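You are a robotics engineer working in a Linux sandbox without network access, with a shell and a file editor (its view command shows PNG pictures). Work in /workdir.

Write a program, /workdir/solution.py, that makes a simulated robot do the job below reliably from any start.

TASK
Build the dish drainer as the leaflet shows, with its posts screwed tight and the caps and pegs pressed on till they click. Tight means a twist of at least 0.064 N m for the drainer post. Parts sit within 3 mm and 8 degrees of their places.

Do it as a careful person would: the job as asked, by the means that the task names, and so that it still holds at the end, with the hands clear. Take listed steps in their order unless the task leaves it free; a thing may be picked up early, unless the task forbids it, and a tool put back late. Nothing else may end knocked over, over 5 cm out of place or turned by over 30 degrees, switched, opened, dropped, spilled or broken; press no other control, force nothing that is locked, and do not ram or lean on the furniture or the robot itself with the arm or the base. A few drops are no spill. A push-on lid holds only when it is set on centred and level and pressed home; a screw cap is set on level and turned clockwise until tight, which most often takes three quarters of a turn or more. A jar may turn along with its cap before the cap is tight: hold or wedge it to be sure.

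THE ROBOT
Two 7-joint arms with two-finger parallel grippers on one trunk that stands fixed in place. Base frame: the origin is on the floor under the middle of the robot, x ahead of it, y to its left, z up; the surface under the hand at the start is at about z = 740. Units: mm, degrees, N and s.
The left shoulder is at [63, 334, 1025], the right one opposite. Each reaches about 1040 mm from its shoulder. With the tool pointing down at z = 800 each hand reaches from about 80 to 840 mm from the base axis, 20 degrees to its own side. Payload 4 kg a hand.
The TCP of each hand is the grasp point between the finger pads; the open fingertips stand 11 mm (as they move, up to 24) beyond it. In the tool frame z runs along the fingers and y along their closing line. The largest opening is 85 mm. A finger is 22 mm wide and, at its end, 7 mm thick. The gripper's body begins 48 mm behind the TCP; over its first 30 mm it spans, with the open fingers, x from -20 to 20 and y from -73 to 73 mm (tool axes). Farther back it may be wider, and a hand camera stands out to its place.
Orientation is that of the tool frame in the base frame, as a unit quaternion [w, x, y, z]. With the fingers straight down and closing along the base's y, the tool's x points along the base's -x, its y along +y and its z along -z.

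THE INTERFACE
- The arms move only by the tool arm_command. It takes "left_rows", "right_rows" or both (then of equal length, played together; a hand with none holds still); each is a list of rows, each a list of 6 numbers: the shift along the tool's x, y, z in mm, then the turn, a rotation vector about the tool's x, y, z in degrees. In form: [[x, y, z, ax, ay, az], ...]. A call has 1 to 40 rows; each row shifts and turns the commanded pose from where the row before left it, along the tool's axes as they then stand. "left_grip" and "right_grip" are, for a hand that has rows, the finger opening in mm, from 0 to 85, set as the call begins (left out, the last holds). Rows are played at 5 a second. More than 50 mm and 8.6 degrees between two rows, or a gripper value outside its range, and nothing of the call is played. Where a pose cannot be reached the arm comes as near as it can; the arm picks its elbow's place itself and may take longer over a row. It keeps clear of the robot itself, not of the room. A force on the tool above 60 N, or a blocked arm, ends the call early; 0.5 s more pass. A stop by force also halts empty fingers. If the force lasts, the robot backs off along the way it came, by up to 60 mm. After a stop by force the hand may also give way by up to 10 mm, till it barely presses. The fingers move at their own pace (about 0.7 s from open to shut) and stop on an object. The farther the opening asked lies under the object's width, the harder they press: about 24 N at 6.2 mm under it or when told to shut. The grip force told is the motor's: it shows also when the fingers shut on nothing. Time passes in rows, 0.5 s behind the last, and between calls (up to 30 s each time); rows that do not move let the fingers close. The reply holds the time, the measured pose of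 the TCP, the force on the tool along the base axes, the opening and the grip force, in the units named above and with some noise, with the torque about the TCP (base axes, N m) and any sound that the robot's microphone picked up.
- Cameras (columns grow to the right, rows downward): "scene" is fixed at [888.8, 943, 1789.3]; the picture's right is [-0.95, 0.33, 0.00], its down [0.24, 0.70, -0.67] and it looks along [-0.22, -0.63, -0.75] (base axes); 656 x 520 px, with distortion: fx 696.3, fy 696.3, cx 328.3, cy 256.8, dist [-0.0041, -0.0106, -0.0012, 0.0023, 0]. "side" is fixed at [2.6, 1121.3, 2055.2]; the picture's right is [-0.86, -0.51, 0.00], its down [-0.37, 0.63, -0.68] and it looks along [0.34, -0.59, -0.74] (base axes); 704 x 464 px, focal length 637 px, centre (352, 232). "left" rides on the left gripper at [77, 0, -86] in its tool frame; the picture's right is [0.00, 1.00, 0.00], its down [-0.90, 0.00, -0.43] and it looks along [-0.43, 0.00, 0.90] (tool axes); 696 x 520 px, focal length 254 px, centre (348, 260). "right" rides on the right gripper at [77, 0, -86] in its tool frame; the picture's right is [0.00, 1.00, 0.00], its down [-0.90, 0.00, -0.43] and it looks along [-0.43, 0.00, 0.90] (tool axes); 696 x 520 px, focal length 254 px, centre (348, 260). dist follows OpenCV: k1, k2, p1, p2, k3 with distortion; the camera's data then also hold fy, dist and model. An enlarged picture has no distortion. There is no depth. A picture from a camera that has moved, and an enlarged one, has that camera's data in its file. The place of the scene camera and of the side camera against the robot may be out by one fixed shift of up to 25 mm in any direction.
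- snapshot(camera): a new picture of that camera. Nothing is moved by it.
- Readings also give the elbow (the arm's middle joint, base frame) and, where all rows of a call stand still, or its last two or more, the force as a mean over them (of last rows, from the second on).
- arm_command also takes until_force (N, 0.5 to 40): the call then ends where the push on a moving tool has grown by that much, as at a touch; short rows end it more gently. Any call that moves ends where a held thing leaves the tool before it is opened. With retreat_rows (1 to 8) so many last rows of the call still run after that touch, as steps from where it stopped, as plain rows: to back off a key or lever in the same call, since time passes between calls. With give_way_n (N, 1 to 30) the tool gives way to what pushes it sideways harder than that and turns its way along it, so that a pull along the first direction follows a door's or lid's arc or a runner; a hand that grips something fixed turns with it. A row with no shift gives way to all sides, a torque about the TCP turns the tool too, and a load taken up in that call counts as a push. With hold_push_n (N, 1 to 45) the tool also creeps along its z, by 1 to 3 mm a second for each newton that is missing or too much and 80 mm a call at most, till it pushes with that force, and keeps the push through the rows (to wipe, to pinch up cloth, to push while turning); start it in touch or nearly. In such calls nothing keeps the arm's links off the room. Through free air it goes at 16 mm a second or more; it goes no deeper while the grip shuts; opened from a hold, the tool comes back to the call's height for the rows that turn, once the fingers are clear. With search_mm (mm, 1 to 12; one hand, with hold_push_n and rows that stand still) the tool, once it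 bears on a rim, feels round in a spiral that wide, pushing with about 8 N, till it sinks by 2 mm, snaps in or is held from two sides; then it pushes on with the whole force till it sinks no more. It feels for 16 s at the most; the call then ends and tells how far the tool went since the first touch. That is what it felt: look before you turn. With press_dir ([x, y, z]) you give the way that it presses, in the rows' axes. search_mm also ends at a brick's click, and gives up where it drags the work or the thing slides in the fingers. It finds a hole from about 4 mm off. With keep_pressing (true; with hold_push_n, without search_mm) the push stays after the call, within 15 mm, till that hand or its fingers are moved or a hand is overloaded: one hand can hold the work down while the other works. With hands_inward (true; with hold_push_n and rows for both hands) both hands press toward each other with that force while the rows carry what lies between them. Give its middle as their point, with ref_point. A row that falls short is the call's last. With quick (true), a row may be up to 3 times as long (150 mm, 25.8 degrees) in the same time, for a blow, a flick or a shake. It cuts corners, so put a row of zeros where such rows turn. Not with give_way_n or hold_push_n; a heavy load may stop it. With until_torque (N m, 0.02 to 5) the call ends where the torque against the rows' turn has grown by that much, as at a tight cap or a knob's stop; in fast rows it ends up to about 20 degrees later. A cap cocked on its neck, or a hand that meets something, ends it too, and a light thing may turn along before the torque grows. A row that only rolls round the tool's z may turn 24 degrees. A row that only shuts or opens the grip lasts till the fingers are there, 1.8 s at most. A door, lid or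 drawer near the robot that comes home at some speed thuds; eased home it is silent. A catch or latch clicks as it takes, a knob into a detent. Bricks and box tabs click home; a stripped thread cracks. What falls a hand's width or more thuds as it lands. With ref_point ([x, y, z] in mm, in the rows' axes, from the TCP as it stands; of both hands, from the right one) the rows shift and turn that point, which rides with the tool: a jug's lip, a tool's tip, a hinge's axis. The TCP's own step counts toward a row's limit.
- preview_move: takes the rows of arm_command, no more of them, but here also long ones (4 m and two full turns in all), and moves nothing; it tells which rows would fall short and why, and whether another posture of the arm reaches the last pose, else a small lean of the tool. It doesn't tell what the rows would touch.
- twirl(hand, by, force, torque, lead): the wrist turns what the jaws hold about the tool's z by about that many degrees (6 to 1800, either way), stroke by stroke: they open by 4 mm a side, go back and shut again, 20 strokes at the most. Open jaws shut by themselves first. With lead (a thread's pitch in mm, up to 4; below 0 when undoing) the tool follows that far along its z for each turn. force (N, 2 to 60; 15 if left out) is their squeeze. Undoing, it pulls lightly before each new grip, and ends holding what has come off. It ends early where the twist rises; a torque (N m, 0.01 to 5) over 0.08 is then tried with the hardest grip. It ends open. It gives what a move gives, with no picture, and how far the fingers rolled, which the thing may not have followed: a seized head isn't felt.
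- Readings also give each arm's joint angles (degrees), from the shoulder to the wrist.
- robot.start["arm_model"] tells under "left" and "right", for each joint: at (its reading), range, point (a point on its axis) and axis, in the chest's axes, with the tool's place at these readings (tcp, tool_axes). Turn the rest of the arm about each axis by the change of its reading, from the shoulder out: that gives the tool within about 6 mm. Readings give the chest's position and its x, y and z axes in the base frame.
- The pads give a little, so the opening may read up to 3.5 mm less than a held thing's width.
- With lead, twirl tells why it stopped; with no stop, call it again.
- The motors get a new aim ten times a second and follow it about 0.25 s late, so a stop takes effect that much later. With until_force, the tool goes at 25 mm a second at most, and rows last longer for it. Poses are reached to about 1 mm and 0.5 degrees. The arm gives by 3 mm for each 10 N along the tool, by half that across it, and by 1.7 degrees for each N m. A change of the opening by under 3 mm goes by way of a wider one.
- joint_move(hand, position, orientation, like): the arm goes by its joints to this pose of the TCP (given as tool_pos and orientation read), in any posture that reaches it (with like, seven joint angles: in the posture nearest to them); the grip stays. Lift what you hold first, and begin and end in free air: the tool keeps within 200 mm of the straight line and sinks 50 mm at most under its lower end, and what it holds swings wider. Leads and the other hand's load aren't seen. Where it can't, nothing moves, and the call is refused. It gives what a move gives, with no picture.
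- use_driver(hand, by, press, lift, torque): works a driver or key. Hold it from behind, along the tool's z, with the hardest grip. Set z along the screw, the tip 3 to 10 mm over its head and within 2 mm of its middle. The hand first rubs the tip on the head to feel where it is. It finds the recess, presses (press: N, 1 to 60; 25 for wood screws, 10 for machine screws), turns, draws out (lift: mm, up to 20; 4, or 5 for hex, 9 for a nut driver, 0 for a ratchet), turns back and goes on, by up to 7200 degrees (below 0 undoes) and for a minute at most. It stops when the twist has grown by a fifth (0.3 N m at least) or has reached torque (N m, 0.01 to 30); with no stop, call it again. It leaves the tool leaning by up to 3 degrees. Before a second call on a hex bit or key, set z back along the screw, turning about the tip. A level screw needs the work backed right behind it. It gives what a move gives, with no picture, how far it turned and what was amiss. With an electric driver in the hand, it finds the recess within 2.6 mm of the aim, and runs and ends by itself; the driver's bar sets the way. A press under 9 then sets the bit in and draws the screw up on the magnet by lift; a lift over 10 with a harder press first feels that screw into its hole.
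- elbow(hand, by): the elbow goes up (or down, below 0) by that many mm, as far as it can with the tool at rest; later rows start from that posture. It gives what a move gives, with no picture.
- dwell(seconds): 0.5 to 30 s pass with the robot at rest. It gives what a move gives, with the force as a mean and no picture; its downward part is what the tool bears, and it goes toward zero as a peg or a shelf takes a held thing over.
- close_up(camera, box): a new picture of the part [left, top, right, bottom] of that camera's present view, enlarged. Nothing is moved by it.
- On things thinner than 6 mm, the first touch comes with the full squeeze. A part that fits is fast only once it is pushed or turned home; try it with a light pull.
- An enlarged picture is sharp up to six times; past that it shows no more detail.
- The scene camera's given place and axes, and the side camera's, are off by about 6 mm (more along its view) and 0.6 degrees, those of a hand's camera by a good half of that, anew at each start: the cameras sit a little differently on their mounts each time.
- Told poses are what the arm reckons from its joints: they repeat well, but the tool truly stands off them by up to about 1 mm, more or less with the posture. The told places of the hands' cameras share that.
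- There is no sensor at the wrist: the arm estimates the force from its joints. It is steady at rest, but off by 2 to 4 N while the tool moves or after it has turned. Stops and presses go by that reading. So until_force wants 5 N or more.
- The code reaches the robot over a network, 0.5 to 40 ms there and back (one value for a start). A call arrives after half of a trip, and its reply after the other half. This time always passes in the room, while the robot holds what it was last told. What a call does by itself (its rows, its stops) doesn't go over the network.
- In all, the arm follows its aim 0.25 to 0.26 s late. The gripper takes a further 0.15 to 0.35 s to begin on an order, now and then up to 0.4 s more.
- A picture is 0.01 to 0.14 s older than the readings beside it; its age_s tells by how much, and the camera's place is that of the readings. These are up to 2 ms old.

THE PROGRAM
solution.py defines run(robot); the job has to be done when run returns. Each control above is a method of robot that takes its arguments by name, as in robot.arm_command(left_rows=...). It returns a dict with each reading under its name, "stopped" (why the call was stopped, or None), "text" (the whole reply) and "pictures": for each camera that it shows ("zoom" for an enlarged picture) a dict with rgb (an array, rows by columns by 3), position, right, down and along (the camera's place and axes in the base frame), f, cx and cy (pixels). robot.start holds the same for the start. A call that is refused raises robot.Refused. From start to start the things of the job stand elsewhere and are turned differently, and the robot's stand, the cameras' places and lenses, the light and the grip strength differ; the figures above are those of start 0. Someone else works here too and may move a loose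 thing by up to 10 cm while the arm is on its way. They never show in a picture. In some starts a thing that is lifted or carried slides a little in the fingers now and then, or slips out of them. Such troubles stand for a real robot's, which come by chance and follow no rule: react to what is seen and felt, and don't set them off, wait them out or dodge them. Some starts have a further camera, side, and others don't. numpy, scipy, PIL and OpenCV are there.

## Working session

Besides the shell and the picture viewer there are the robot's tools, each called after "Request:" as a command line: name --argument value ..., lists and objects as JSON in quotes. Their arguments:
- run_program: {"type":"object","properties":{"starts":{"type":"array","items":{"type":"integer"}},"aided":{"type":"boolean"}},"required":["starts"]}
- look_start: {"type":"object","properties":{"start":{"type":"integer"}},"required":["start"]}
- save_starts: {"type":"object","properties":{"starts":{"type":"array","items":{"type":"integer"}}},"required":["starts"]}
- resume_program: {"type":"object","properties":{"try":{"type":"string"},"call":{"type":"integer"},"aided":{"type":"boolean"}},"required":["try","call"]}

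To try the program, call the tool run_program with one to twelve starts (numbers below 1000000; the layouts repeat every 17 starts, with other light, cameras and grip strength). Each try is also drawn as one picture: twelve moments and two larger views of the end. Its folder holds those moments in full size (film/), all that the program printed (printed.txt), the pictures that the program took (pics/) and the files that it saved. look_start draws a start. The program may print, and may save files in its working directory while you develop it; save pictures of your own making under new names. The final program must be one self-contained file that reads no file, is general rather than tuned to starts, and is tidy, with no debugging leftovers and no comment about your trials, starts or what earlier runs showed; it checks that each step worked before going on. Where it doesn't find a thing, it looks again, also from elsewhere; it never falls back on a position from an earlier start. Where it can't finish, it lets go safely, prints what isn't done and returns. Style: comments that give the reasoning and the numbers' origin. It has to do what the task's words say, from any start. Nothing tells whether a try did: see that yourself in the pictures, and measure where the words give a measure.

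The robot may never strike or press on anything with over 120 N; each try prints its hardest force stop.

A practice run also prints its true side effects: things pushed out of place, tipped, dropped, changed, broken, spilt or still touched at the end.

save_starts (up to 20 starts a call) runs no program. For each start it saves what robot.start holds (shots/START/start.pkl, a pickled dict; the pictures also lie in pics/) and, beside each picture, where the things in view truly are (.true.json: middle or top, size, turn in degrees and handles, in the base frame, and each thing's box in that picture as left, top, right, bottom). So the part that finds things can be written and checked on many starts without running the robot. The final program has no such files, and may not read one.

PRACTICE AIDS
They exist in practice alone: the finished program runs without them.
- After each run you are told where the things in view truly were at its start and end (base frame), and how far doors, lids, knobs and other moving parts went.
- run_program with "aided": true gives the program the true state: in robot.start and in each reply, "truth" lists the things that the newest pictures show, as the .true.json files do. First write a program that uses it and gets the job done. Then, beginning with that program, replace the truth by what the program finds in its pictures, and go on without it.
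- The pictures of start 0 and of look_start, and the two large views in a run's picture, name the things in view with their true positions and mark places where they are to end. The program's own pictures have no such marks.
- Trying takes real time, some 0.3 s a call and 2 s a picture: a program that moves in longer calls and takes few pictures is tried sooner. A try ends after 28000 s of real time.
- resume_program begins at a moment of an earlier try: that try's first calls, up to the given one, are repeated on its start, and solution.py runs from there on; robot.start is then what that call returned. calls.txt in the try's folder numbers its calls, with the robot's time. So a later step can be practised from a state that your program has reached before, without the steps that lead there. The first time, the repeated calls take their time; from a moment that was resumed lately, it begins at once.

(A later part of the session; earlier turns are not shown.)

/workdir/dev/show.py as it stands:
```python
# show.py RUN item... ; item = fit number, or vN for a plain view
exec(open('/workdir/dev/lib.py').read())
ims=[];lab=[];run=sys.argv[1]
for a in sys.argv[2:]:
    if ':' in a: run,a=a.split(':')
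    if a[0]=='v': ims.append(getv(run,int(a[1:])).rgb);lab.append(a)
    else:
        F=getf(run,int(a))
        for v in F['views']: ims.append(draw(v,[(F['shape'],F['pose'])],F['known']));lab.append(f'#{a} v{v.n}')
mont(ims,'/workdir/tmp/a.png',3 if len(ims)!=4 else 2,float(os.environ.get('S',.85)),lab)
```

```bash
cd /workdir && awk '$1>=518 && $1<=640' runs/014_start20/log.txt | grep -v 'travel\|mind_elbow' | cut -c1-260
```

```text
 518  802.4 look left f627
 518  802.4   fit#113 base_in drainer [516] a0.77 n270 c [422.3 -53.3 748.9] lean 0.0 d [-0.9  0.1 -0.3] [-0. -0. -0.]
 518  802.4   fit#114 base_in drainer [518] a0.74 n402 c [423.3 -51.4 748.6] lean 0.0 d [ 0.1  2.  -0.6] [ 0.  -0.  -0.1]
 518  802.4   fit#115 install shelf [517, 518] a0.97 n506 c [ 422.8 -142.3  879.3] lean 0.0 d [0.7 0.  1.7] [-0. -0. -0.]
 518  802.4 PRINT SEATED shelf 0.97 [0.7 1.7 0. ]
 518  802.4 ==== install cap 10 real 1893
 521  805.3 look left f1271
 524  807.6 look left f1271
 524  807.6   fit#116 examine cap [521, 524] a0.95 n70 c [492.2 210.2 757.5] lean 0.9 d [-0.6  1.  -0.7] [ 0.3 -0.8 -0.4]
 524  807.6   fit#117 examine cap [521, 524] a0.95 n70 c [492.2 210.2 757.5] lean 0.9 d [ 0. -0.  0.] [ 0.7 -0.5 -1.3]
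 524  807.6   fit#118 examine cap [521, 524] a0.39 n32 c [490.6 210.  759.3] lean 89.9 d [-1.6 -0.1  1.8] [-0.8 -0.1  4. ]
 524  807.6   fit#119 examine cap [521, 524] a0.41 n34 c [490.7 209.6 759.4] lean 82.8 d [-1.6 -0.6  1.9] [ 2.9 -6.6 -9. ]
 524  807.6   fit#120 examine cap [521, 524] a0.53 n44 c [492.3 208.7 759.6] lean 91.8 d [ 0.  -1.5  2.1] [-1.6  1.3 30.9]
 524  807.6   fit#121 examine cap [521, 524] a0.66 n55 c [492.7 208.7 759.8] lean 94.3 d [ 0.4 -1.4  2.3] [-4.2 -1.2 14.9]
 524  807.6   fit#122 examine cap [521, 524] a0.67 n56 c [492.7 208.6 759.8] lean 95.8 d [ 0.4 -1.5  2.4] [ -5.2  -2.7 -14.3]
 524  807.6   fit#123 examine cap [521, 524] a0.55 n46 c [493.  208.8 759.6] lean 92.0 d [ 0.8 -1.3  2.1] [ -2.1  -0.7 -28.2]
 524  807.6   fit#124 examine cap [521, 524] a0.43 n37 c [494.2 210.1 759.2] lean 81.1 d [ 1.9 -0.1  1.7] [-0.3  8.9 -2.2]
 524  807.6   fit#125 examine cap [521, 524] a0.39 n32 c [493.8 210.6 752.1] lean 92.8 d [ 1.6  0.4 -5.4] [ 1.3 -2.5 -9.7]
 524  807.6   fit#126 examine cap [521, 524] a0.45 n36 c [492.5 211.5 752. ] lean 93.5 d [ 0.2  1.4 -5.5] [ 2.9 -2.6 22.4]
 524  807.6   fit#127 examine cap [521, 524] a0.68 n54 c [491.9 211.3 752. ] lean 87.8 d [-0.4  1.2 -5.5] [-2.2 -0.3 16.7]
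 524  807.6   fit#128 examine cap [521, 524] a0.68 n54 c [491.8 211.6 751.7] lean 83.4 d [-0.5  1.4 -5.7] [ -6.2  -2.4 -13.6]
 524  807.6   fit#129 examine cap [521, 524] a0.70 n56 c [491.9 211.3 752. ] lean 88.5 d [-0.3  1.1 -5.5] [ -1.4  -0.8 -42.6]
 524  807.6 plan cap True 0.2s ('left', np.float64(2.0), '[492.2 210.2 774.8] y149 t[0. 0.]', '[-0.   0.  26.8] [  0. 180.   0.]')
 528  811.6 look left f1271
 528  811.6   fit#130 take cap [528] a1.00 n50 c [492.2 210.2 758.9] lean 0.0 d [-0.1  0.  -0. ] [-0.   0.   0.1]
 529  813.5 l lower/take 7  [492.5 210.3 774. ] y149 t[-0.  0.] F [1.3, -1.8, 1.7] w 39.3 0.1 j7 58 ey 115 
 530  814.9 l set_fingers/take 1 {'left_grip': 0.0} [492.5 210.2 774. ] y149 t[-0.  0.] F [1.1, -0.9, 1.9] w 19.5 34.8 j7 58 ey 115 
 531  816.4 l take/install 5  [491.9 209.9 798.5] y149 t[-0.  0.] F [0.1, -0.1, 0.0] w 19.5 34.7 j7 56 ey 119 
 539  827.0 look left f254
 540  827.0 look left f1271
 541  827.0 look right f585
 541  827.0   fit#131 base_in shelf [539] a0.95 n318 c [ 424.7 -141.1  878.9] lean 0.1 d [2.5 1.3 1.3] [ 0. -0.  0.]
 541  827.0   fit#132 base_in shelf [541] a0.98 n208 c [ 423.  -140.8  878.9] lean 0.1 d [0.8 1.6 1.3] [ 0.1  0.  -0.1]
 541  827.0   fit#133 look_at_held cap [540, 541] a0.56 n48 c [ 334.6 -190.6  920.6] lean 2.6 d [-0.3 -0.7  0.2] [ 0.3 -2.3  0. ]
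 541  827.0   fit#134 look_at_held cap [540, 541] a0.57 n48 c [ 334.6 -190.7  920.7] lean 3.4 d [-0.2 -0.7  0.1] [ 0.2 -3.2 -0.1]
 541  827.0   fit#135 look_at_held cap [540, 541] a0.57 n48 c [ 334.6 -190.6  920.6] lean 2.9 d [-0.3 -0.7 -7.8] [ 0.3 -2.7 -0. ]
 541  827.0   fit#136 look_at_held cap [540, 541] a0.57 n48 c [ 334.6 -190.5  920.6] lean 2.1 d [-1.  -0.7  0.2] [  0.3 -13.8  -0. ]
 541  827.0   fit#137 look_at_held cap [540, 541] a0.54 n46 c [ 334.6 -190.6  920.6] lean 1.8 d [-1.  -0.7 -7.8] [  0.5 -13.5  -0.1]
 541  827.0   fit#138 look_at_held cap [540, 541] a0.53 n45 c [ 334.6 -190.7  920.6] lean 4.5 d [ 0.5 -0.7  0.3] [ 0.3  7.7 -0.1]
 541  827.0   fit#139 look_at_held cap [540, 541] a0.57 n48 c [ 334.6 -190.6  920.6] lean 4.1 d [ 0.4 -0.7 -7.7] [ 0.1  8.1 -0.1]
 541  827.0   fit#140 look_at_held cap [540, 541] a0.54 n46 c [ 334.7 -190.4  920.6] lean 2.7 d [-2.2 -0.8  0.5] [  0.8 -27.3  -0.3]
 541  827.0   fit#141 look_at_held cap [540, 541] a0.55 n47 c [ 334.7 -190.4  920.7] lean 3.1 d [-2.1 -0.8 -7.6] [  1.1 -26.8   0. ]
 541  827.0   fit#142 look_at_held cap [540, 541] a0.51 n43 c [ 334.6 -190.6  920.5] lean 5.4 d [ 1.3 -0.7  0.8] [ 0.  24.8  0.3]
 541  827.0   fit#143 look_at_held cap [540, 541] a0.54 n45 c [ 334.6 -190.6  920.5] lean 5.4 d [ 1.3 -0.6 -7.2] [-0.1 24.8  0.3]
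 542  828.5 l settle/carry 3  [ 335.2 -189.7  918.4] y105 t[-3. -1.] F [1.7, -0.3, 2.3] w 19.5 34.7 j7 35 ey 29 
 543  829.4 l settle/carry 2  [ 336.6 -189.7  916.9] y105 t[-3. -0.] F [0.2, -1.1, 1.4] w 19.5 34.2 j7 35 ey 29 
 544  830.4 l settle/carry 2  [ 335.4 -189.7  918.4] y105 t[-3. -1.] F [0.7, 0.0, 2.4] w 19.5 34.8 j7 35 ey 29 
 545  830.4 look left f254
 546  830.4 look left f1264
 547  830.4 look right f592
 547  830.4   fit#144 base_in shelf [545] a0.98 n338 c [ 424.5 -141.3  879.6] lean 0.1 d [-0.2 -0.2  0.7] [ 0. -0.  0.]
 547  830.4   fit#145 base_in shelf [547] a0.94 n208 c [ 423.3 -141.4  879.3] lean 0.1 d [-1.4 -0.2  0.4] [ 0.   0.  -0.1]
 547  830.4   fit#146 look_at_held cap [546, 547] a0.49 n41 c [ 336.  -189.7  903.2] lean 1.3 d [-0.2  0.   0. ] [0.6 1.1 0. ]
 547  830.4   fit#147 look_at_held cap [546, 547] a0.50 n42 c [ 336.  -189.7  903.2] lean 2.4 d [-0.3  0.   0. ] [ 1.   2.1 -0. ]
 547  830.4   fit#148 look_at_held cap [546, 547] a0.51 n43 c [ 336.  -189.7  903.1] lean 2.1 d [ 0.1  0.1 -7.9] [0.8 1.9 0.5]
 547  830.4   fit#149 look_at_held cap [546, 547] a0.50 n42 c [ 336.1 -189.7  903.2] lean 3.8 d [-1. -0. -0.] [ 1.2 -8.5  0.5]
 547  830.4   fit#150 look_at_held cap [546, 547] a0.52 n44 c [ 336.  -189.6  903.1] lean 3.2 d [-0.6  0.  -8. ] [ 0.5 -8.9  0.1]
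 547  830.4   fit#151 look_at_held cap [546, 547] a0.50 n42 c [ 336.  -189.7  903.1] lean 1.2 d [0.4 0.  0.2] [ 0.8 12.9  0.2]
 547  830.4   fit#152 look_at_held cap [546, 547] a0.50 n42 c [ 336.  -189.7  903.1] lean 1.0 d [ 0.9  0.1 -7.7] [ 0.9 12.4  0.3]
 547  830.4   fit#153 look_at_held cap [546, 547] a0.51 n43 c [ 336.1 -189.5  903.3] lean 7.9 d [-2.2 -0.1  0.1] [  1.5 -22.3   0.4]
 547  830.4   fit#154 look_at_held cap [546, 547] a0.50 n43 c [ 336.1 -189.4  903.3] lean 10.6 d [-1.9 -0.1 -7.9] [  0.8 -19.5   0.1]
 547  830.4   fit#155 look_at_held cap [546, 547] a0.33 n25 c [ 335.7 -188.2  902.9] lean 25.6 d [-0.2 -0.   0.8] [2.1 4.5 0.7]
 547  830.4   fit#156 look_at_held cap [546, 547] a0.37 n27 c [ 336.9 -191.9  899.9] lean 29.5 d [ 4.  -0.2 -3.9] [-2.   0.4 -0.1]
 548  832.3 l settle/carry 5  [ 336.8 -191.2  918.7] y120 t[-0.  1.] F [1.6, 0.9, 1.6] w 19.5 35.0 j7 20 ey 11 
 549  832.3 look left f254
 550  832.3 look left f1264
 551  832.3 look right f593
 551  832.3   fit#157 base_in shelf [549] a0.98 n455 c [ 424.6 -141.3  879.3] lean 0.1 d [ 0.1 -0.  -0.3] [-0.   0.  -0.1]
 551  832.3   fit#158 base_in shelf [551] a0.98 n211 c [ 423.4 -141.6  879.4] lean 0.1 d [-1.  -0.3 -0.1] [-0.   0.  -0.1]
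 551  832.3   fit#159 look_at_held cap [550, 551] a0.59 n50 c [ 337.1 -190.4  903.6] lean 1.7 d [ 0.4 -0.2 -0.1] [-0.3 -1.2 -0.2]
 551  832.3   fit#160 look_at_held cap [550, 551] a0.62 n52 c [ 337.2 -190.5  903.7] lean 2.6 d [ 0.5 -0.2 -0.2] [-0.6 -2.1  0.2]
 551  832.3   fit#161 look_at_held cap [550, 551] a0.61 n52 c [ 337.2 -190.6  903.7] lean 2.9 d [ 0.5 -0.  -8.3] [-0.7 -2.4  0.2]
 551  832.3   fit#162 look_at_held cap [550, 551] a0.58 n49 c [ 337.1 -190.4  903.5] lean 0.7 d [-0.4 -0.2 -0.2] [ -0.4 -12.1  -0.2]
 551  832.3   fit#163 look_at_held cap [550, 551] a0.55 n46 c [ 337.1 -190.4  903.5] lean 1.4 d [-0.5 -0.  -8.1] [ -0.4 -12.8  -0.3]
 551  832.3   fit#164 look_at_held cap [550, 551] a0.59 n50 c [ 337.2 -190.5  903.6] lean 3.5 d [ 1.2 -0.2  0. ] [-0.8  9.1  0.4]
 551  832.3   fit#165 look_at_held cap [550, 551] a0.57 n48 c [ 337.1 -190.4  903.5] lean 3.3 d [ 1.  -0.1 -7.8] [-0.9  9.3  0.1]
 551  832.3   fit#166 look_at_held cap [550, 551] a0.57 n49 c [ 336.9 -190.   903.2] lean 2.4 d [-1.9 -0.2  0.3] [  0.3 -27.2  -0.3]
 551  832.3   fit#167 look_at_held cap [550, 551] a0.54 n45 c [ 334.9 -186.3  897.6] lean 30.7 d [-6.1 -0.3 -2.1] [ 0.4  1.1 -0.4]
 551  832.3   fit#168 look_at_held cap [550, 551] a0.44 n34 c [ 336.  -189.9  902.8] lean 26.1 d [1.  0.5 1.5] [-10.5   6.6  -2.5]
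 551  832.3   fit#169 look_at_held cap [550, 551] a0.31 n22 c [ 337.7 -190.5  896.5] lean 30.5 d [ 2.3 -0.6 -0.3] [3.5 0.1 0.7]
 552  833.6 l settle/carry 2  [ 335.2 -190.5  918.3] y120 t[-2. -1.] F [-0.4, -1.6, -0.3] w 19.5 34.7 j7 21 ey 18 
 553  835.5 l lower/insert 9  [ 335.9 -190.4  910. ] y120 t[-2. -1.] F [2.4, 1.4, 2.5] w 19.5 35.3 j7 21 ey 16 !! stopped in row 7 (left hand): the force on the tool changed by as much as was asked; the commanded pose now lies on the row's line, as far along a
 554  838.7 l press/insert 10 {'hold_push_n': 8, 'search_mm': 4} [ 334.9 -189.8  898.3] y120 t[-2. -1.] F [-1.4, 1.1, 3.3] w 19.5 34.7 j7 21 ey 14 !! the left tool went since the first touch: [-0.7, 0.5, -11.8] | heard: snap | stopped in row 10 (left hand): it
 555  841.2 l press/insert 10 {'hold_push_n': 30} [ 335.4 -190.5  896. ] y120 t[-3. -1.] F [-3.6, 7.6, 29.9] w 19.5 34.8 j7 21 ey 15 
 556  841.2 look left f254
 557  841.2 look left f1271
 558  841.2 look right f604
 558  841.2   fit#170 base_in shelf [556] a0.99 n489 c [ 424.4 -141.6  879.2] lean 0.0 d [-0.2 -0.3 -0. ] [-0. -0.  0.]
 558  841.2   fit#171 base_in shelf [558] a0.95 n203 c [ 423.5 -141.7  879.3] lean 0.0 d [-1.1 -0.4  0. ] [-0.  0. -0.]
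 558  841.2   fit#172 look_at_held cap [557, 558] a0.42 n35 c [ 336.2 -189.8  883.4] lean 2.8 d [-0.5 -0.1 -2.5] [ 0.2  2.1 -0. ]
 558  841.2   fit#173 look_at_held cap [557, 558] a0.39 n33 c [ 336.2 -189.9  883.6] lean 2.7 d [-0.4 -0.1 -2.6] [ 0.2  2.  -0.3]
 558  841.2   fit#174 look_at_held cap [557, 558] a0.30 n23 c [ 337.7 -192.8  872.6] lean 7.4 d [2.6 0.  0.5] [-3.8  5.7 -0.6]
 558  841.2   fit#175 look_at_held cap [557, 558] a0.40 n33 c [ 336.5 -190.   884. ] lean 13.2 d [-0.8 -0.3 -3. ] [-1.   0.5 -0.3]
 558  841.2   fit#176 look_at_held cap [557, 558] a0.32 n26 c [ 337.2 -191.5  873.7] lean 18.7 d [ 0.6 -0.2 -0.7] [-4.8  5.4  0.2]
 558  841.2   fit#177 look_at_held cap [557, 558] a0.40 n33 c [ 336.2 -189.8  883.8] lean 6.1 d [ 0.2 -0.2 -2.7] [1.5 5.4 0.1]
 558  841.2   fit#178 look_at_held cap [557, 558] a0.27 n20 c [ 339.2 -195.6  872.6] lean 12.2 d [6.5 0.1 0.8] [-1.3 -0.8  0.2]
 558  841.2   fit#179 look_at_held cap [557, 558] a0.40 n35 c [ 336.5 -191.   883.8] lean 40.1 d [-1.   0.1 -2.5] [-0.4  9.4  0.2]
 558  841.2   fit#180 look_at_held cap [557, 558] a0.30 n25 c [ 337.  -191.5  872.1] lean 34.8 d [-0.5 -0.   1.2] [-5.6  3.7  0.5]
 558  841.2   fit#181 look_at_held cap [557, 558] a0.43 n32 c [ 334.9 -188.   882.1] lean 28.9 d [-1.3  0.  -0.7] [-0.5  0.5 -0.2]
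 558  841.2   fit#182 look_at_held cap [557, 558] a0.28 n19 c [ 338.7 -194.5  871.8] lean 35.4 d [ 6.2 -0.   2. ] [ 3.7 -5.8  1.5]
 558  841.2 PRINT Setback: the cap is not seen in the fingers.
 562  848.1 l lower/put_down 9  [253.6   0.1 765.6] y106 t[-2. -0.] F [0.1, -2.7, 0.7] w 19.5 35.0 j7 58 ey 67 
 563  849.2 l set_fingers/let_go 1 {'left_grip': 33.0} [253.7   0.  765.6] y106 t[-2. -0.] F [0.3, -2.9, 0.1] w 33.3 0.0 j7 58 ey 67 
 564  850.6 l put_down/recover 4  [252.9   0.5 806.4] y106 t[-2. -0.] F [-1.5, -2.7, 2.3] w 33.7 0.0 j7 54 ey 91 
 564  850.6 ==== install cap 10 real 2045
 568  853.6 look left f1271
 571  855.9 look left f1271
 571  855.9   fit#183 examine cap [568, 571] a1.00 n70 c [254.1   0.8 749.7] lean 0.7 d [-0.4  0.8 -0.9] [ 0.4 -0.5  0.4]
 571  855.9   fit#184 examine cap [568, 571] a1.00 n70 c [254.1   0.8 749.7] lean 0.6 d [ 0. -0.  0.] [ 0.4 -0.5  1.9]
 571  855.9   fit#185 examine cap [568, 571] a0.42 n34 c [252.3   0.7 751.7] lean 82.6 d [-1.8 -0.1  2. ] [-0.2 -7.4  4.1]
 571  855.9   fit#186 examine cap [568, 571] a0.44 n35 c [252.3   0.4 751.7] lean 84.7 d [-1.7 -0.5  2. ] [  1.6  -5.1 -15.6]
 571  855.9   fit#187 examine cap [568, 571] a0.69 n56 c [254.1  -0.5 752.2] lean 93.3 d [ 0.1 -1.3  2.5] [-3.3  0.9 31. ]
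 571  855.9   fit#188 examine cap [568, 571] a0.69 n56 c [254.1  -0.5 752.2] lean 93.5 d [ 0.1 -1.3  2.5] [-3.5  0.   0.8]
 571  855.9   fit#189 examine cap [568, 571] a0.68 n55 c [254.2  -0.5 752.1] lean 93.3 d [ 0.1 -1.3  2.5] [ -3.4  -0.3 -25.2]
 571  855.9   fit#190 examine cap [568, 571] a0.45 n37 c [255.4  -0.5 751.9] lean 95.2 d [ 1.4 -1.3  2.3] [ -3.9  -3.6 -15.2]
 571  855.9   fit#191 examine cap [568, 571] a0.42 n33 c [255.9   0.5 751.4] lean 90.3 d [ 1.9 -0.3  1.7] [-0.8 -0.2 -8.9]
 571  855.9   fit#192 examine cap [568, 571] a0.43 n33 c [255.6   1.6 744.7] lean 96.3 d [ 1.6  0.7 -5. ] [ 3.2 -5.4 -0.8]
 571  855.9   fit#193 examine cap [568, 571] a0.72 n56 c [254.    1.9 744.1] lean 87.2 d [-0.1  1.  -5.6] [-2.6  1.2 31. ]
 571  855.9   fit#194 examine cap [568, 571] a0.72 n56 c [254.    1.8 744.1] lean 86.6 d [-0.1  1.  -5.6] [-3.4  0.1  1.7]
 571  855.9   fit#195 examine cap [568, 571] a0.72 n55 c [254.    1.7 744.3] lean 86.8 d [-0.   0.9 -5.4] [ -3.1  -1.  -27.5]
 571  855.9   fit#196 examine cap [568, 571] a0.50 n39 c [253.    1.8 744.3] lean 94.4 d [-1.1  1.  -5.4] [  3.6   2.7 -25.6]
 571  855.9 plan cap True 0.1s ('left', np.float64(1.3), '[254.1   0.8 766.8] y107 t[0. 0.]', '[-0.   0.  26.8] [  0. 180.   0.]')
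 575  859.8 look left f1271
 575  859.8   fit#197 take cap [575] a1.00 n49 c [253.9   0.9 750.9] lean 0.0 d [-0.2  0.1 -0. ] [ 0. -0. -0.]
 576  861.7 l lower/take 7  [254.    0.6 767.1] y107 t[0. 0.] F [-0.1, 0.1, 1.8] w 39.3 0.0 j7 53 ey 58 
 577  863.1 l set_fingers/take 1 {'left_grip': 0.0} [254.    0.6 767. ] y107 t[0. 0.] F [0.5, 0.9, 1.5] w 19.5 34.5 j7 53 ey 58 
 578  864.6 l take/install 5  [254.    0.9 791.6] y107 t[0. 0.] F [0.3, 0.2, 0.5] w 19.5 34.9 j7 50 ey 73 
 584  870.6 look left f254
 585  870.6 look left f1271
 586  870.6 look right f588
 586  870.6   fit#198 base_in shelf [584] a0.98 n320 c [ 422.9 -140.8  879.3] lean 0.0 d [-1.4  0.8  0. ] [ 0.   0.  -0.3]
 586  870.6   fit#199 base_in shelf [586] a0.95 n207 c [ 421.9 -141.2  879.4] lean 0.0 d [-2.5  0.4  0.1] [-0.   0.  -0.4]
 586  870.6   fit#200 look_at_held cap [585, 586] a0.54 n45 c [ 336.8 -189.9  922.2] lean 1.0 d [-0.  -0.7 -0.1] [ 0.  -1.1  0.1]
 586  870.6   fit#201 look_at_held cap [585, 586] a0.52 n44 c [ 336.8 -189.8  922.1] lean 1.3 d [-0.1 -0.7 -0. ] [ 0.3 -1.4  0.1]
 586  870.6   fit#202 look_at_held cap [585, 586] a0.56 n47 c [ 336.8 -189.7  922. ] lean 0.7 d [-0.3 -0.7 -7.9] [-0.1 -0.8  0.5]
 586  870.6   fit#203 look_at_held cap [585, 586] a0.48 n41 c [ 336.8 -189.7  922.1] lean 1.2 d [-1.1 -0.8  0. ] [  0.2 -10.9   0.3]
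 586  870.6   fit#204 look_at_held cap [585, 586] a0.48 n41 c [ 336.8 -189.4  921.9] lean 2.5 d [-1.4 -0.8 -7.7] [ 0.2 -9.6  0.5]
 586  870.6   fit#205 look_at_held cap [585, 586] a0.55 n46 c [ 336.8 -190.   922.2] lean 2.9 d [ 1.  -0.7  0. ] [-0.4  9.   0.2]
 586  870.6   fit#206 look_at_held cap [585, 586] a0.56 n47 c [ 336.8 -189.8  922. ] lean 1.7 d [ 0.7 -0.7 -7.7] [-0.2 10.2  0.5]
 586  870.6   fit#207 look_at_held cap [585, 586] a0.46 n39 c [ 336.8 -189.3  922.1] lean 7.7 d [-2.7 -0.9  0.4] [  0.6 -22.4   0.5]
 586  870.6   fit#208 look_at_held cap [585, 586] a0.53 n45 c [ 336.8 -189.6  922.1] lean 3.1 d [-2.5 -0.8 -7.6] [  0.5 -27.    0.5]
 586  870.6   fit#209 look_at_held cap [585, 586] a0.34 n25 c [ 336.2 -188.   921.8] lean 31.3 d [ 0.2 -0.6  1. ] [-3.6 -1.2 -0.5]
 586  870.6   fit#210 look_at_held cap [585, 586] a0.39 n30 c [ 335.7 -188.6  921. ] lean 26.0 d [ 0.6  0.  -6.2] [-11.2   6.6  -2.9]
 587  872.2 l settle/carry 3  [ 333.8 -189.9  919.5] y105 t[-1. -0.] F [-1.1, -0.6, 1.7] w 19.5 34.8 j7 33 ey 23 
 588  874.2 l lower/insert 9  [ 333.9 -189.6  910.4] y105 t[-1. -0.] F [-0.8, 1.8, -0.1] w 19.5 34.7 j7 33 ey 21 !! stopped in row 7 (left hand): the force on the tool changed by as much as was asked; the commanded pose now lies on the row's line, as far along
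 589  878.5 l press/insert 10 {'hold_push_n': 8, 'search_mm': 4} [ 333.4 -188.9  898.9] y105 t[-1.  0.] F [-1.5, -1.0, -1.0] w 19.5 34.7 j7 33 ey 19 !! the left tool went since the first touch: [-0.5, 0.7, -11.7] | heard: snap | stopped in row 10 (left hand): 
 590  881.0 l press/insert 10 {'hold_push_n': 30} [ 333.7 -189.6  895.7] y105 t[-1. -0.] F [-6.5, 8.0, 30.1] w 19.1 34.6 j7 33 ey 20 
 591  881.0 look left f254
 592  881.0 look left f1264
 593  881.0 look right f614
 593  881.0   fit#211 base_in shelf [591] a0.99 n306 c [ 422.8 -140.9  879.2] lean 0.0 d [-0.2 -0.1 -0. ] [-0.  0.  0.]
 593  881.0   fit#212 base_in shelf [593] a0.95 n208 c [ 421.6 -140.9  879.4] lean 0.0 d [-1.3 -0.1  0.1] [-0.   0.  -0.1]
 593  881.0   fit#213 look_at_held cap [592, 593] a0.32 n26 c [ 335.1 -193.1  878.6] lean 1.4 d [3.7 0.1 0.9] [ 0.6 -1.3 -0.1]
 593  881.0   fit#214 look_at_held cap [592, 593] a0.30 n24 c [ 333.4 -187.9  882.6] lean 14.0 d [-1.6  0.4 -3.3] [-12.7  -4.9  -0.3]
 593  881.0   fit#215 look_at_held cap [592, 593] a0.23 n16 c [ 334.8 -191.2  869.3] lean 9.4 d [ 1.8 -0.   2.1] [-0.9 -9.2  0.3]
 593  881.0   fit#216 look_at_held cap [592, 593] a0.34 n28 c [ 334.7 -190.5  876.2] lean 14.8 d [ 0.2 -0.2  3.2] [-0.6  2.8 -0. ]
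 593  881.0   fit#217 look_at_held cap [592, 593] a0.30 n24 c [ 334.9 -190.2  875. ] lean 17.5 d [ 0.1 -0.3 -3.6] [-4.   5.   0.1]
 593  881.0   fit#218 look_at_held cap [592, 593] a0.24 n18 c [ 335.8 -195.1  875.6] lean 17.4 d [6.7 0.  4. ] [-2.4 -5.  -0.9]
 593  881.0   fit#219 look_at_held cap [592, 593] a0.24 n18 c [ 335.4 -193.   872. ] lean 12.5 d [ 4.7 -0.1 -0.3] [-0.5 -0.4  0.1]
 593  881.0   fit#220 look_at_held cap [592, 593] a0.32 n26 c [ 334.2 -188.2  871.3] lean 35.8 d [-3.6 -0.3  8.5] [-5.   5.5  1.3]
 593  881.0   fit#221 look_at_held cap [592, 593] a0.36 n29 c [ 334.4 -189.   871.7] lean 36.8 d [-2.7 -0.2  0.1] [-5.1  6.4  0.8]
 593  881.0   fit#222 look_at_held cap [592, 593] a0.25 n17 c [ 335.  -191.9  869.9] lean 28.9 d [ 4.6 -0.1 10.4] [ 0.5  1.2 -0.3]
 593  881.0   fit#223 look_at_held cap [592, 593] a0.21 n14 c [ 334.8 -191.4  867.9] lean 34.4 d [ 4.2 -0.   4.3] [ 3.5 -4.2  1. ]
 593  881.0 PRINT Setback: the cap is not seen in the fingers.
 597  887.9 l lower/put_down 9  [254.1  -0.5 765.9] y106 t[-1. -1.] F [0.1, -0.1, 1.9] w 19.1 35.1 j7 55 ey 67 
 598  889.0 l set_fingers/let_go 1 {'left_grip': 33.0} [254.1  -0.5 766. ] y106 t[-1. -1.] F [-0.4, -0.6, 1.6] w 33.3 0.1 j7 55 ey 67 
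 599  890.3 l put_down/recover 4  [254.7  -0.8 806.5] y106 t[-2. -1.] F [-1.4, 0.3, 0.9] w 33.3 0.1 j7 50 ey 93 
 599  890.3 ==== install cap 10 real 2168
 603  893.9 look left f1271
 606  896.4 look left f1271
 606  896.4   fit#224 examine cap [603, 606] a1.00 n71 c [255.2  -0.5 749.6] lean 1.8 d [ 0.4 -0.1  0. ] [-0.6 -1.3 -1. ]
 606  896.4   fit#225 examine cap [603, 606] a1.00 n71 c [255.2  -0.5 749.6] lean 1.7 d [ 0. -0.  0.] [-0.9 -1.4 -3.3]
 606  896.4   fit#226 examine cap [603, 606] a0.44 n36 c [253.4  -0.1 751.8] lean 92.8 d [-1.9  0.4  2.2] [-1.4  2.9 -7.8]
 606  896.4   fit#227 examine cap [603, 606] a0.67 n55 c [254.7  -1.6 751.9] lean 92.5 d [-0.5 -1.1  2.3] [-2.1  1.4 31.8]
 606  896.4   fit#228 examine cap [603, 606] a0.68 n56 c [254.7  -1.7 752.1] lean 95.0 d [-0.6 -1.2  2.5] [-4.5  2.2  4. ]
 606  896.4   fit#229 examine cap [603, 606] a0.68 n56 c [254.7  -1.6 752. ] lean 94.0 d [-0.6 -1.2  2.4] [ -4.    0.6 -25. ]
 606  896.4   fit#230 examine cap [603, 606] a0.49 n41 c [255.5  -1.9 751.5] lean 80.6 d [ 0.2 -1.5  1.9] [  8.5   4.2 -20.7]
 606  896.4   fit#231 examine cap [603, 606] a0.41 n33 c [256.7  -1.3 751.2] lean 91.7 d [ 1.5 -0.9  1.6] [-0.6 -1.6  0.5]
 606  896.4   fit#232 examine cap [603, 606] a0.37 n29 c [256.7  -0.8 747.7] lean 91.9 d [ 1.4 -0.3 -1.9] [  0.5  -1.9 -11.1]
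 606  896.4   fit#233 examine cap [603, 606] a0.60 n47 c [255.9   0.3 744.1] lean 90.0 d [ 0.6  0.8 -5.5] [-0.3 -0.2 23.2]
 606  896.4   fit#234 examine cap [603, 606] a0.72 n56 c [255.9   0.6 743.9] lean 82.2 d [ 0.6  1.  -5.8] [-6.9  3.6  1.4]
 606  896.4   fit#235 examine cap [603, 606] a0.69 n54 c [255.8   0.3 744.2] lean 87.1 d [ 0.5  0.8 -5.5] [ -2.9   0.8 -27.6]
 606  896.4   fit#236 examine cap [603, 606] a0.46 n36 c [254.3   1.  744.2] lean 93.7 d [-1.   1.4 -5.4] [ 3.1  2.  -6. ]
 606  896.4   fit#237 examine cap [603, 606] a0.44 n35 c [253.4   0.  751.8] lean 92.5 d [-1.8  0.5  2.2] [ 0.2  2.7 17.4]
 606  896.4 plan cap True 0.1s ('left', np.float64(1.5), '[255.2  -0.5 766.8] y87 t[ 0. -0.]', '[-0.   0.  26.8] [  0. 180.   0.]')
 610  900.0 look left f1271
 610  900.0   fit#238 take cap [610] a1.00 n49 c [255.2  -0.4 750.9] lean 0.0 d [-0.1  0.1 -0. ] [-0. -0. -0.]
 611  901.9 l lower/take 7  [255.6  -1.1 766.1] y87 t[-0. -0.] F [-0.1, -0.9, -0.2] w 38.9 0.2 j7 68 ey 70 
 612  903.1 l set_fingers/take 1 {'left_grip': 0.0} [255.6  -1.2 766.2] y87 t[-0. -0.] F [0.5, -0.9, -1.1] w 19.1 34.7 j7 68 ey 71 
 613  904.6 l take/install 5  [255.3  -0.5 790.9] y87 t[-0. -0.] F [-0.8, -0.4, 0.4] w 19.1 34.7 j7 65 ey 87 
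 619  910.6 look left f254
 620  910.6 look left f1271
 621  910.6 look right f586
 621  910.6   fit#239 base_in shelf [619] a0.98 n316 c [ 421.3 -140.   879.3] lean 0.0 d [-1.4  0.8  0.1] [ 0.   0.  -0.4]
 621  910.6   fit#240 base_in shelf [621] a0.95 n215 c [ 420.3 -139.8  879.5] lean 0.0 d [-2.5  1.1  0.2] [-0.   0.  -0.5]
 621  910.6   fit#241 look_at_held cap [620, 621] a0.49 n42 c [ 335.2 -189.   922. ] lean 1.1 d [-0.3 -0.5 -0. ] [ 0.4 -1.   0. ]
 621  910.6   fit#242 look_at_held cap [620, 621] a0.46 n39 c [ 335.3 -189.   922.1] lean 1.2 d [-0.3 -0.5 -0.1] [ 0.5 -1.1 -0.2]
 621  910.6   fit#243 look_at_held cap [620, 621] a0.48 n41 c [ 335.2 -189.1  922. ] lean 1.7 d [-0.2 -0.6 -8. ] [ 0.2 -1.8 -0.1]
 621  910.6   fit#244 look_at_held cap [620, 621] a0.47 n40 c [ 335.3 -189.   922.1] lean 0.2 d [-1.  -0.6 -0.2] [ -0.1 -12.   -0.5]
 621  910.6   fit#245 look_at_held cap [620, 621] a0.49 n42 c [ 335.2 -188.9  921.9] lean 0.8 d [-1.1 -0.6 -8. ] [  0.3 -11.6  -0.6]
 621  910.6   fit#246 look_at_held cap [620, 621] a0.51 n43 c [ 335.2 -189.1  922. ] lean 2.6 d [ 0.5 -0.5  0.2] [0.3 9.4 0.2]
 621  910.6   fit#247 look_at_held cap [620, 621] a0.49 n41 c [ 335.2 -189.   921.8] lean 2.8 d [ 0.3 -0.5 -7.6] [0.4 9.2 0.5]
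 621  910.6   fit#248 look_at_held cap [620, 621] a0.51 n44 c [ 335.3 -188.9  922.2] lean 4.1 d [-2.2 -0.6 -0.1] [ -0.1 -26.1  -1.1]
 621  910.6   fit#249 look_at_held cap [620, 621] a0.52 n45 c [ 335.3 -188.9  922.2] lean 2.5 d [-2.1 -0.7 -8.1] [ -0.5 -27.6  -0.6]
 621  910.6   fit#250 look_at_held cap [620, 621] a0.44 n36 c [ 334.4 -188.4  920.2] lean 11.5 d [0.4 0.2 2.6] [-5.  19.3 -0.2]
 621  910.6   fit#251 look_at_held cap [620, 621] a0.40 n31 c [ 334.2 -188.   921.1] lean 23.9 d [ 0.1  0.2 -6.3] [-9.6  8.  -2.7]
 622  912.6 l settle/carry 5  [ 332.9 -188.7  918.3] y118 t[2. 1.] F [0.7, -0.1, 2.3] w 19.1 34.9 j7 19 ey 13 
 623  913.5 l settle/carry 2  [ 332.6 -189.9  917.2] y119 t[2. 1.] F [-0.5, -2.4, 1.3] w 19.1 34.5 j7 18 ey 12 
 624  914.4 l settle/carry 2  [ 332.6 -190.1  918.4] y118 t[2. 1.] F [0.5, -1.1, -0.3] w 19.1 34.6 j7 18 ey 12 
 625  916.4 l lower/insert 9  [ 332.2 -190.3  908.9] y118 t[2. 1.] F [-0.3, 1.3, 1.3] w 19.1 34.8 j7 18 ey 10 !! stopped in row 7 (left hand): the force on the tool changed by as much as was asked; the commanded pose now lies on the row's line, as far along as
 626  920.3 l press/insert 10 {'hold_push_n': 8, 'search_mm': 4} [ 332.  -189.6  897.9] y118 t[2. 1.] F [-0.8, 1.7, -1.6] w 19.1 35.1 j7 19 ey 9 !! the left tool went since the first touch: [-0.3, -0.1, -1.1] | heard: snap | stopped in row 10 (left hand): it s
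 627  922.8 l press/insert 10 {'hold_push_n': 30} [ 332.6 -190.5  895.6] y118 t[1. 0.] F [-5.2, 7.8, 28.7] w 18.5 35.0 j7 19 ey 11 
 628  922.8 look left f254
 629  922.8 look left f1271
 630  922.8 look right f610
 630  922.8   fit#252 base_in shelf [628] a0.99 n405 c [ 421.  -141.1  880.3] lean 0.1 d [-0.4 -1.   1. ] [ 0.1 -0.   0.1]
 630  922.8   fit#253 base_in shelf [630] a0.92 n210 c [ 421.  -141.   880.3] lean 0.1 d [-0.4 -0.9  1. ] [0.1 0.  0. ]
 630  922.8   fit#254 look_at_held cap [629, 630] a0.27 n22 c [ 333.1 -190.9  876. ] lean 1.6 d [2.2 0.5 4.6] [ 0.5  0.6 -0.1]
 630  922.8   fit#255 look_at_held cap [629, 630] a0.43 n36 c [ 332.2 -189.2  883.9] lean 9.1 d [ 0.1  0.5 -3.3] [-7.8  3.8  0.7]
 630  922.8   fit#256 look_at_held cap [629, 630] a0.27 n19 c [ 331.7 -187.5  867. ] lean 4.4 d [-1.5  0.2  5.6] [-2.7 -4.3  0.2]
 630  922.8   fit#257 look_at_held cap [629, 630] a0.29 n23 c [ 333.6 -190.9  873.8] lean 16.4 d [1.8 0.  6.6] [-3.   3.3  0.8]
 630  922.8   fit#258 look_at_held cap [629, 630] a0.29 n22 c [ 332.3 -188.4  869.3] lean 16.6 d [-1.1  0.   3.1] [-4.4  3.1  1.2]
 630  922.8   fit#259 look_at_held cap [629, 630] a0.35 n26 c [ 333.4 -191.9  872.7] lean 18.5 d [3.9 0.7 8.1] [ 0.2 -7.4 -0.1]
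 630  922.8   fit#260 look_at_held cap [629, 630] a0.34 n25 c [ 333.4 -191.4  872.9] lean 15.3 d [ 3.3  0.4 -0.1] [ 0.1 -4.2  0.1]
 630  922.8   fit#261 look_at_held cap [629, 630] a0.28 n24 c [ 333.1 -189.7  875.8] lean 27.9 d [-0.6 -0.   4.6] [-5.  -3.3 -0.9]
 630  922.8   fit#262 look_at_held cap [629, 630] a0.28 n23 c [ 333.3 -189.7  873.6] lean 29.0 d [-0.7 -0.3 -1.1] [-5.6 -2.4  0.8]
 630  922.8   fit#263 look_at_held cap [629, 630] a0.27 n19 c [ 334.2 -193.   872.9] lean 31.5 d [6.1 0.5 8.6] [ 1.2 -2.4 -0.4]
 630  922.8   fit#264 look_at_held cap [629, 630] a0.21 n15 c [ 335.8 -193.7  874. ] lean 30.5 d [ 7.3 -0.6 -0.5] [-0.4 -1.3  0.4]
 630  922.8 PRINT Setback: the cap is not seen in the fingers.
 634  929.8 l lower/put_down 9  [252.8  -1.5 765. ] y104 t[ 2. -0.] F [2.0, -0.3, -0.8] w 18.2 34.7 j7 48 ey 58 
 635  930.9 l set_fingers/let_go 1 {'left_grip': 33.0} [252.8  -1.6 765. ] y104 t[ 2. -0.] F [2.5, -0.1, -1.3] w 33.3 0.1 j7 48 ey 58 
 636  932.2 l put_down/recover 4  [253.2  -1.6 805.8] y104 t[ 2. -0.] F [1.4, 0.1, -2.1] w 33.3 0.1 j7 44 ey 84 
 636  932.2 ==== install cap 10 real 2293
 640  935.8 look left f1271
```

```bash
cd /workdir && for s in 17 20 24 33; do echo == $s; grep -h 'heard\|PRINT\|====' runs/014_start$s/log.txt | awk '$1>=500' | sed 's/!! the left tool went since the first touch:/went/; s/!! the right tool went since the first touch:/went/; s/| stopped in row.*//; s/ j7 [-0-9]* ey [-0-9]*//' | grep -v '====' | cut -c1-190; done
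```

```text
== 17
 500  832.3 PRINT SEATED post 0.9 [0.1 2.3 0.3]
 528  870.3 PRINT IN shelf [0.6 2.  0.2] False 0
 533  873.4 PRINT SEATED shelf 0.99 [0.5 1.8 0.1]
 565  910.9 PRINT IN cap [ 4.  -2.5  1.1] False 0
 576  918.7 PRINT Setback: held like this, the cap does not get to its place.
 576  918.7 PRINT Setback: held like this, the cap does not get to its place.
 577  920.3 r set_fingers/let_go 1 {'right_grip': 33.0} [ 710.8 -125.1  916.5] y-114 t[ 42. -22.] F [0.2, -2.6, 2.4] w 33.1 0.0 !! heard: thud
 599  942.9 PRINT Setback: no grip takes the cap to its place.
 626  989.9 PRINT Setback: no grip takes the cap to its place.
 632 1007.6 PRINT Setback: no grip takes the cap to its place.
 632 1007.6 PRINT GAVE UP cap
 632 1007.6 PRINT end t 1008 real 2363 calls 632
== 20
 513  799.5 PRINT IN shelf [0.5 1.7 0.2] False 0
 518  802.4 PRINT SEATED shelf 0.97 [0.7 1.7 0. ]
 554  838.7 l press/insert 10 {'hold_push_n': 8, 'search_mm': 4} [ 334.9 -189.8  898.3] y120 t[-2. -1.] F [-1.4, 1.1, 3.3] w 19.5 34.7 went [-0.7, 0.5, -11.8] | heard: snap 
 558  841.2 PRINT Setback: the cap is not seen in the fingers.
 559  842.4 l travel/move 1  [ 335.  -190.2  913.4] y120 t[-2. -1.] F [1.2, 1.8, 2.4] w 19.5 34.2 !! heard: pop
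 589  878.5 l press/insert 10 {'hold_push_n': 8, 'search_mm': 4} [ 333.4 -188.9  898.9] y105 t[-1.  0.] F [-1.5, -1.0, -1.0] w 19.5 34.7 went [-0.5, 0.7, -11.7] | heard: snap 
 593  881.0 PRINT Setback: the cap is not seen in the fingers.
 594  882.1 l travel/move 1  [ 334.3 -189.   911.6] y105 t[-1.  0.] F [0.4, 1.9, -0.9] w 19.1 33.9 !! heard: pop
 626  920.3 l press/insert 10 {'hold_push_n': 8, 'search_mm': 4} [ 332.  -189.6  897.9] y118 t[2. 1.] F [-0.8, 1.7, -1.6] w 19.1 35.1 went [-0.3, -0.1, -1.1] | heard: snap 
 630  922.8 PRINT Setback: the cap is not seen in the fingers.
 631  924.0 l travel/move 1  [ 333.4 -189.6  913.4] y118 t[2. 0.] F [0.2, 0.3, 0.8] w 18.5 34.7 !! heard: pop
 677  967.5 l press/insert 10 {'hold_push_n': 8, 'search_mm': 4} [ 332.4 -189.5  898.5] y119 t[2. 1.] F [0.7, 0.7, 0.5] w 18.2 34.8 went [-1.0, 0.5, -11.4] | heard: snap 
 681  970.0 PRINT IN cap [ 2.  -0.8  4.2] True 0
 690  983.2 PRINT PRESSED -1.1513356047313437 0
 694  985.0 PRINT SEATED cap 0.79 [0.9 0.1 0.6]
 719 1022.8 l press/insert 10 {'hold_push_n': 30} [ 512.8 -174.1  896.9] y-107 t[-42.  11.] F [-5.9, 9.5, 30.3] w 18.5 35.1 !! heard: snap
 722 1022.8 PRINT Setback: the cap is not seen in the fingers.
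 723 1024.1 l travel/move 2  [ 512.4 -175.   914.4] y-106 t[-40.  10.] F [0.4, -1.6, -1.2] w 18.5 35.1 !! heard: pop
 753 1062.3 l press/insert 10 {'hold_push_n': 30} [ 504.9 -191.5  897.5] y177 t[  1. -11.] F [-8.1, 7.4, 30.6] w 19.1 34.4 !! heard: snap
 753 1062.3 PRINT IN cap [ 0.7 -4.1  0.9] False 0
 765 1082.8 PRINT PRESSED -0.960973443920011 0
 769 1084.5 PRINT SEATED cap 0.82 [ 0.8 -0.2  0.9]
 803 1125.8 r press/insert 10 {'hold_push_n': 30} [330.6 -93.1 897.8] y-121 t[10. -4.] F [-5.1, -6.1, 30.6] w 19.5 34.6 !! heard: snap
 803 1125.8 PRINT IN cap [ 0.6 -2.3  0.4] False 0
 804 1127.8 r set_fingers/let_go 1 {'right_grip': 33.0} [331.  -93.1 899. ] y-121 t[10. -4.] F [0.5, -1.8, -1.1] w 33.7 0.0 !! heard: pop
 811 1137.9 r press/press_home 10 {'hold_push_n': 42} [332.6 -90.  917. ] y-106 t[-0. -1.] F [-6.9, -7.3, 41.1] w 0.0 24.8 !! heard: snap
 811 1137.9 PRINT PRESSED -0.525641679747423 0
 815 1139.6 PRINT SEATED cap 0.86 [ 0.9 -0.3  0.6]
 841 1173.9 l press/insert 10 {'hold_push_n': 30} [508.9 -92.6 896.2] y104 t[-2.  0.] F [-8.7, 5.4, 30.5] w 19.1 34.7 !! heard: snap
 841 1173.9 PRINT IN cap [ 0.7 -1.8  0.7] False 0
 851 1188.1 PRINT PRESSED -1.2794354511213442 0
 855 1189.8 PRINT SEATED cap 0.65 [ 0.8 -0.6  0.1]
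 881 1222.8 r press/insert 10 {'hold_push_n': 30} [ 356.2 -139.6  928.6] y-135 t[ 0. -0.] F [-6.3, -4.2, 29.3] w 12.5 35.0 !! heard: snap
 881 1222.8 PRINT IN peg [ 0.5 -0.3  0.4] False 0
 889 1235.2 PRINT PRESSED 0.881677425226485 0
 893 1236.9 PRINT SEATED peg 0.99 [1.2 0.2 2.8]
 969 1320.7 PRINT Setback: no peg was found.
1022 1382.5 PRINT Setback: the left hand does not reach its goal.
1054 1422.4 l press/insert 10 {'hold_push_n': 30} [ 481.7 -143.1  927.7] y-151 t[ 5. -9.] F [-4.0, 8.0, 29.0] w 12.5 34.8 !! heard: snap
1054 1422.4 PRINT IN peg [ 0.7 -0.2  0.4] False 0
1064 1437.0 PRINT PRESSED 0.6326281830772587 0
1068 1438.7 PRINT SEATED peg 1.0 [0.9 0.3 2.4]
1096 1479.0 PRINT IN cup [ 0.4 -2.2  0.3] False 0
1101 1482.2 PRINT SEATED cup 0.62 [ 1.7 -1.7  1. ]
1105 1488.5 PRINT end t 1488 real 3608 calls 1105
== 24
 517  810.3 PRINT IN shelf [0.3 2.2 0.2] False 0
 522  813.4 PRINT SEATED shelf 0.98 [0.7 2.6 0.1]
 546  840.1 PRINT Setback: the cap is not seen in the fingers.
 581  885.5 l press/insert 10 {'hold_push_n': 8, 'search_mm': 4} [259.5 189.6 899.8] y62 t[ 1. -0.] F [1.4, -0.2, 1.9] w 18.0 43.7 went [-0.2, 0.6, -11.2] | heard: snap 
 585  888.0 PRINT Setback: the cap is not seen in the fingers.
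 588  893.6 l travel/move 1  [259.8 189.3 923.7] y62 t[ 1. -0.] F [0.3, 1.1, 0.2] w 18.0 44.3 !! heard: pop
 620  928.0 PRINT Setback: the cap is not seen in the fingers.
 666  977.7 l press/insert 10 {'hold_push_n': 8, 'search_mm': 4} [260.1 191.  898.8] y61 t[-0. -0.] F [-0.2, -0.4, 1.3] w 18.3 43.5 went [-0.1, 1.0, -11.5] | heard: snap 
 670  980.2 PRINT Setback: the cap is not seen in the fingers.
 673  984.3 l travel/move 1  [260.1 190.9 923.5] y61 t[0. 0.] F [-0.5, -0.1, -0.1] w 18.0 43.7 !! heard: pop
 678  993.1 PRINT GAVE UP cap
 678  993.1 PRINT end t 993 real 2372 calls 678
== 33
 510  813.5 PRINT SEATED post 0.95 [0.6 0.7 0.2]
 536  846.4 PRINT IN shelf [1.  1.4 0.2] False 0
 541  849.1 PRINT SEATED shelf 0.95 [1.6 1.3 0.2]
 573  884.0 r press/insert 10 {'hold_push_n': 8, 'search_mm': 4} [ 447.  -162.9  898.1] y180 t[-0. -7.] F [1.5, -1.0, 1.3] w 18.3 26.7 went [-1.4, -0.5, -12.5] | heard: snap 
 577  886.5 PRINT IN cap [ 6.   1.3 29.8] True 0
 578  888.2 r insert/install 4  [ 447.1 -163.   903.9] y180 t[ 0. -7.] F [-0.4, -0.4, 0.4] w 18.0 27.1 !! heard: pop
 594  900.3 PRINT IN cap [ 6.3  2.3 32.9] True 0
 603  910.3 r press/insert 10 {'hold_push_n': 30} [ 446.4 -162.4  897.8] y178 t[ -1. -10.] F [-6.1, -5.7, 29.9] w 18.0 26.9 !! heard: snap
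 603  910.3 PRINT IN cap [ 0.6 -0.   0.3] False 0
 604  912.4 r set_fingers/let_go 1 {'right_grip': 33.0} [ 446.3 -162.5  898.6] y178 t[ -1. -10.] F [0.5, -0.7, -1.3] w 33.6 0.1 !! heard: pop
 611  922.7 r press/press_home 10 {'hold_push_n': 42} [ 450.7 -162.4  917.7] y165 t[ 0. -0.] F [-7.2, -4.6, 42.4] w 0.0 16.9 !! heard: snap
 611  922.7 PRINT PRESSED -1.0820308066236066 0
 615  924.4 PRINT SEATED cap 0.81 [ 0.5 -0.1  0.1]
 651  967.6 r press/insert 10 {'hold_push_n': 30} [ 622.9 -161.6  897.9] y-180 t[ 0. -8.] F [-9.1, -2.0, 30.6] w 18.0 26.3 !! heard: snap
 654  967.6 PRINT Setback: the cap is not seen in the fingers.
 654  967.6 PRINT Setback: held like this, the cap does not get to its place.
 709 1027.8 PRINT Setback: no grip takes the cap to its place.
 715 1057.7 PRINT Setback: no grip takes the cap to its place.
 721 1087.6 PRINT Setback: no grip takes the cap to its place.
 721 1087.6 PRINT GAVE UP cap
 721 1087.6 PRINT end t 1088 real 2703 calls 721
```

```bash
cd /workdir && python3 dev/show.py 014_start20 133 172 254
```

```text
(no output)
```

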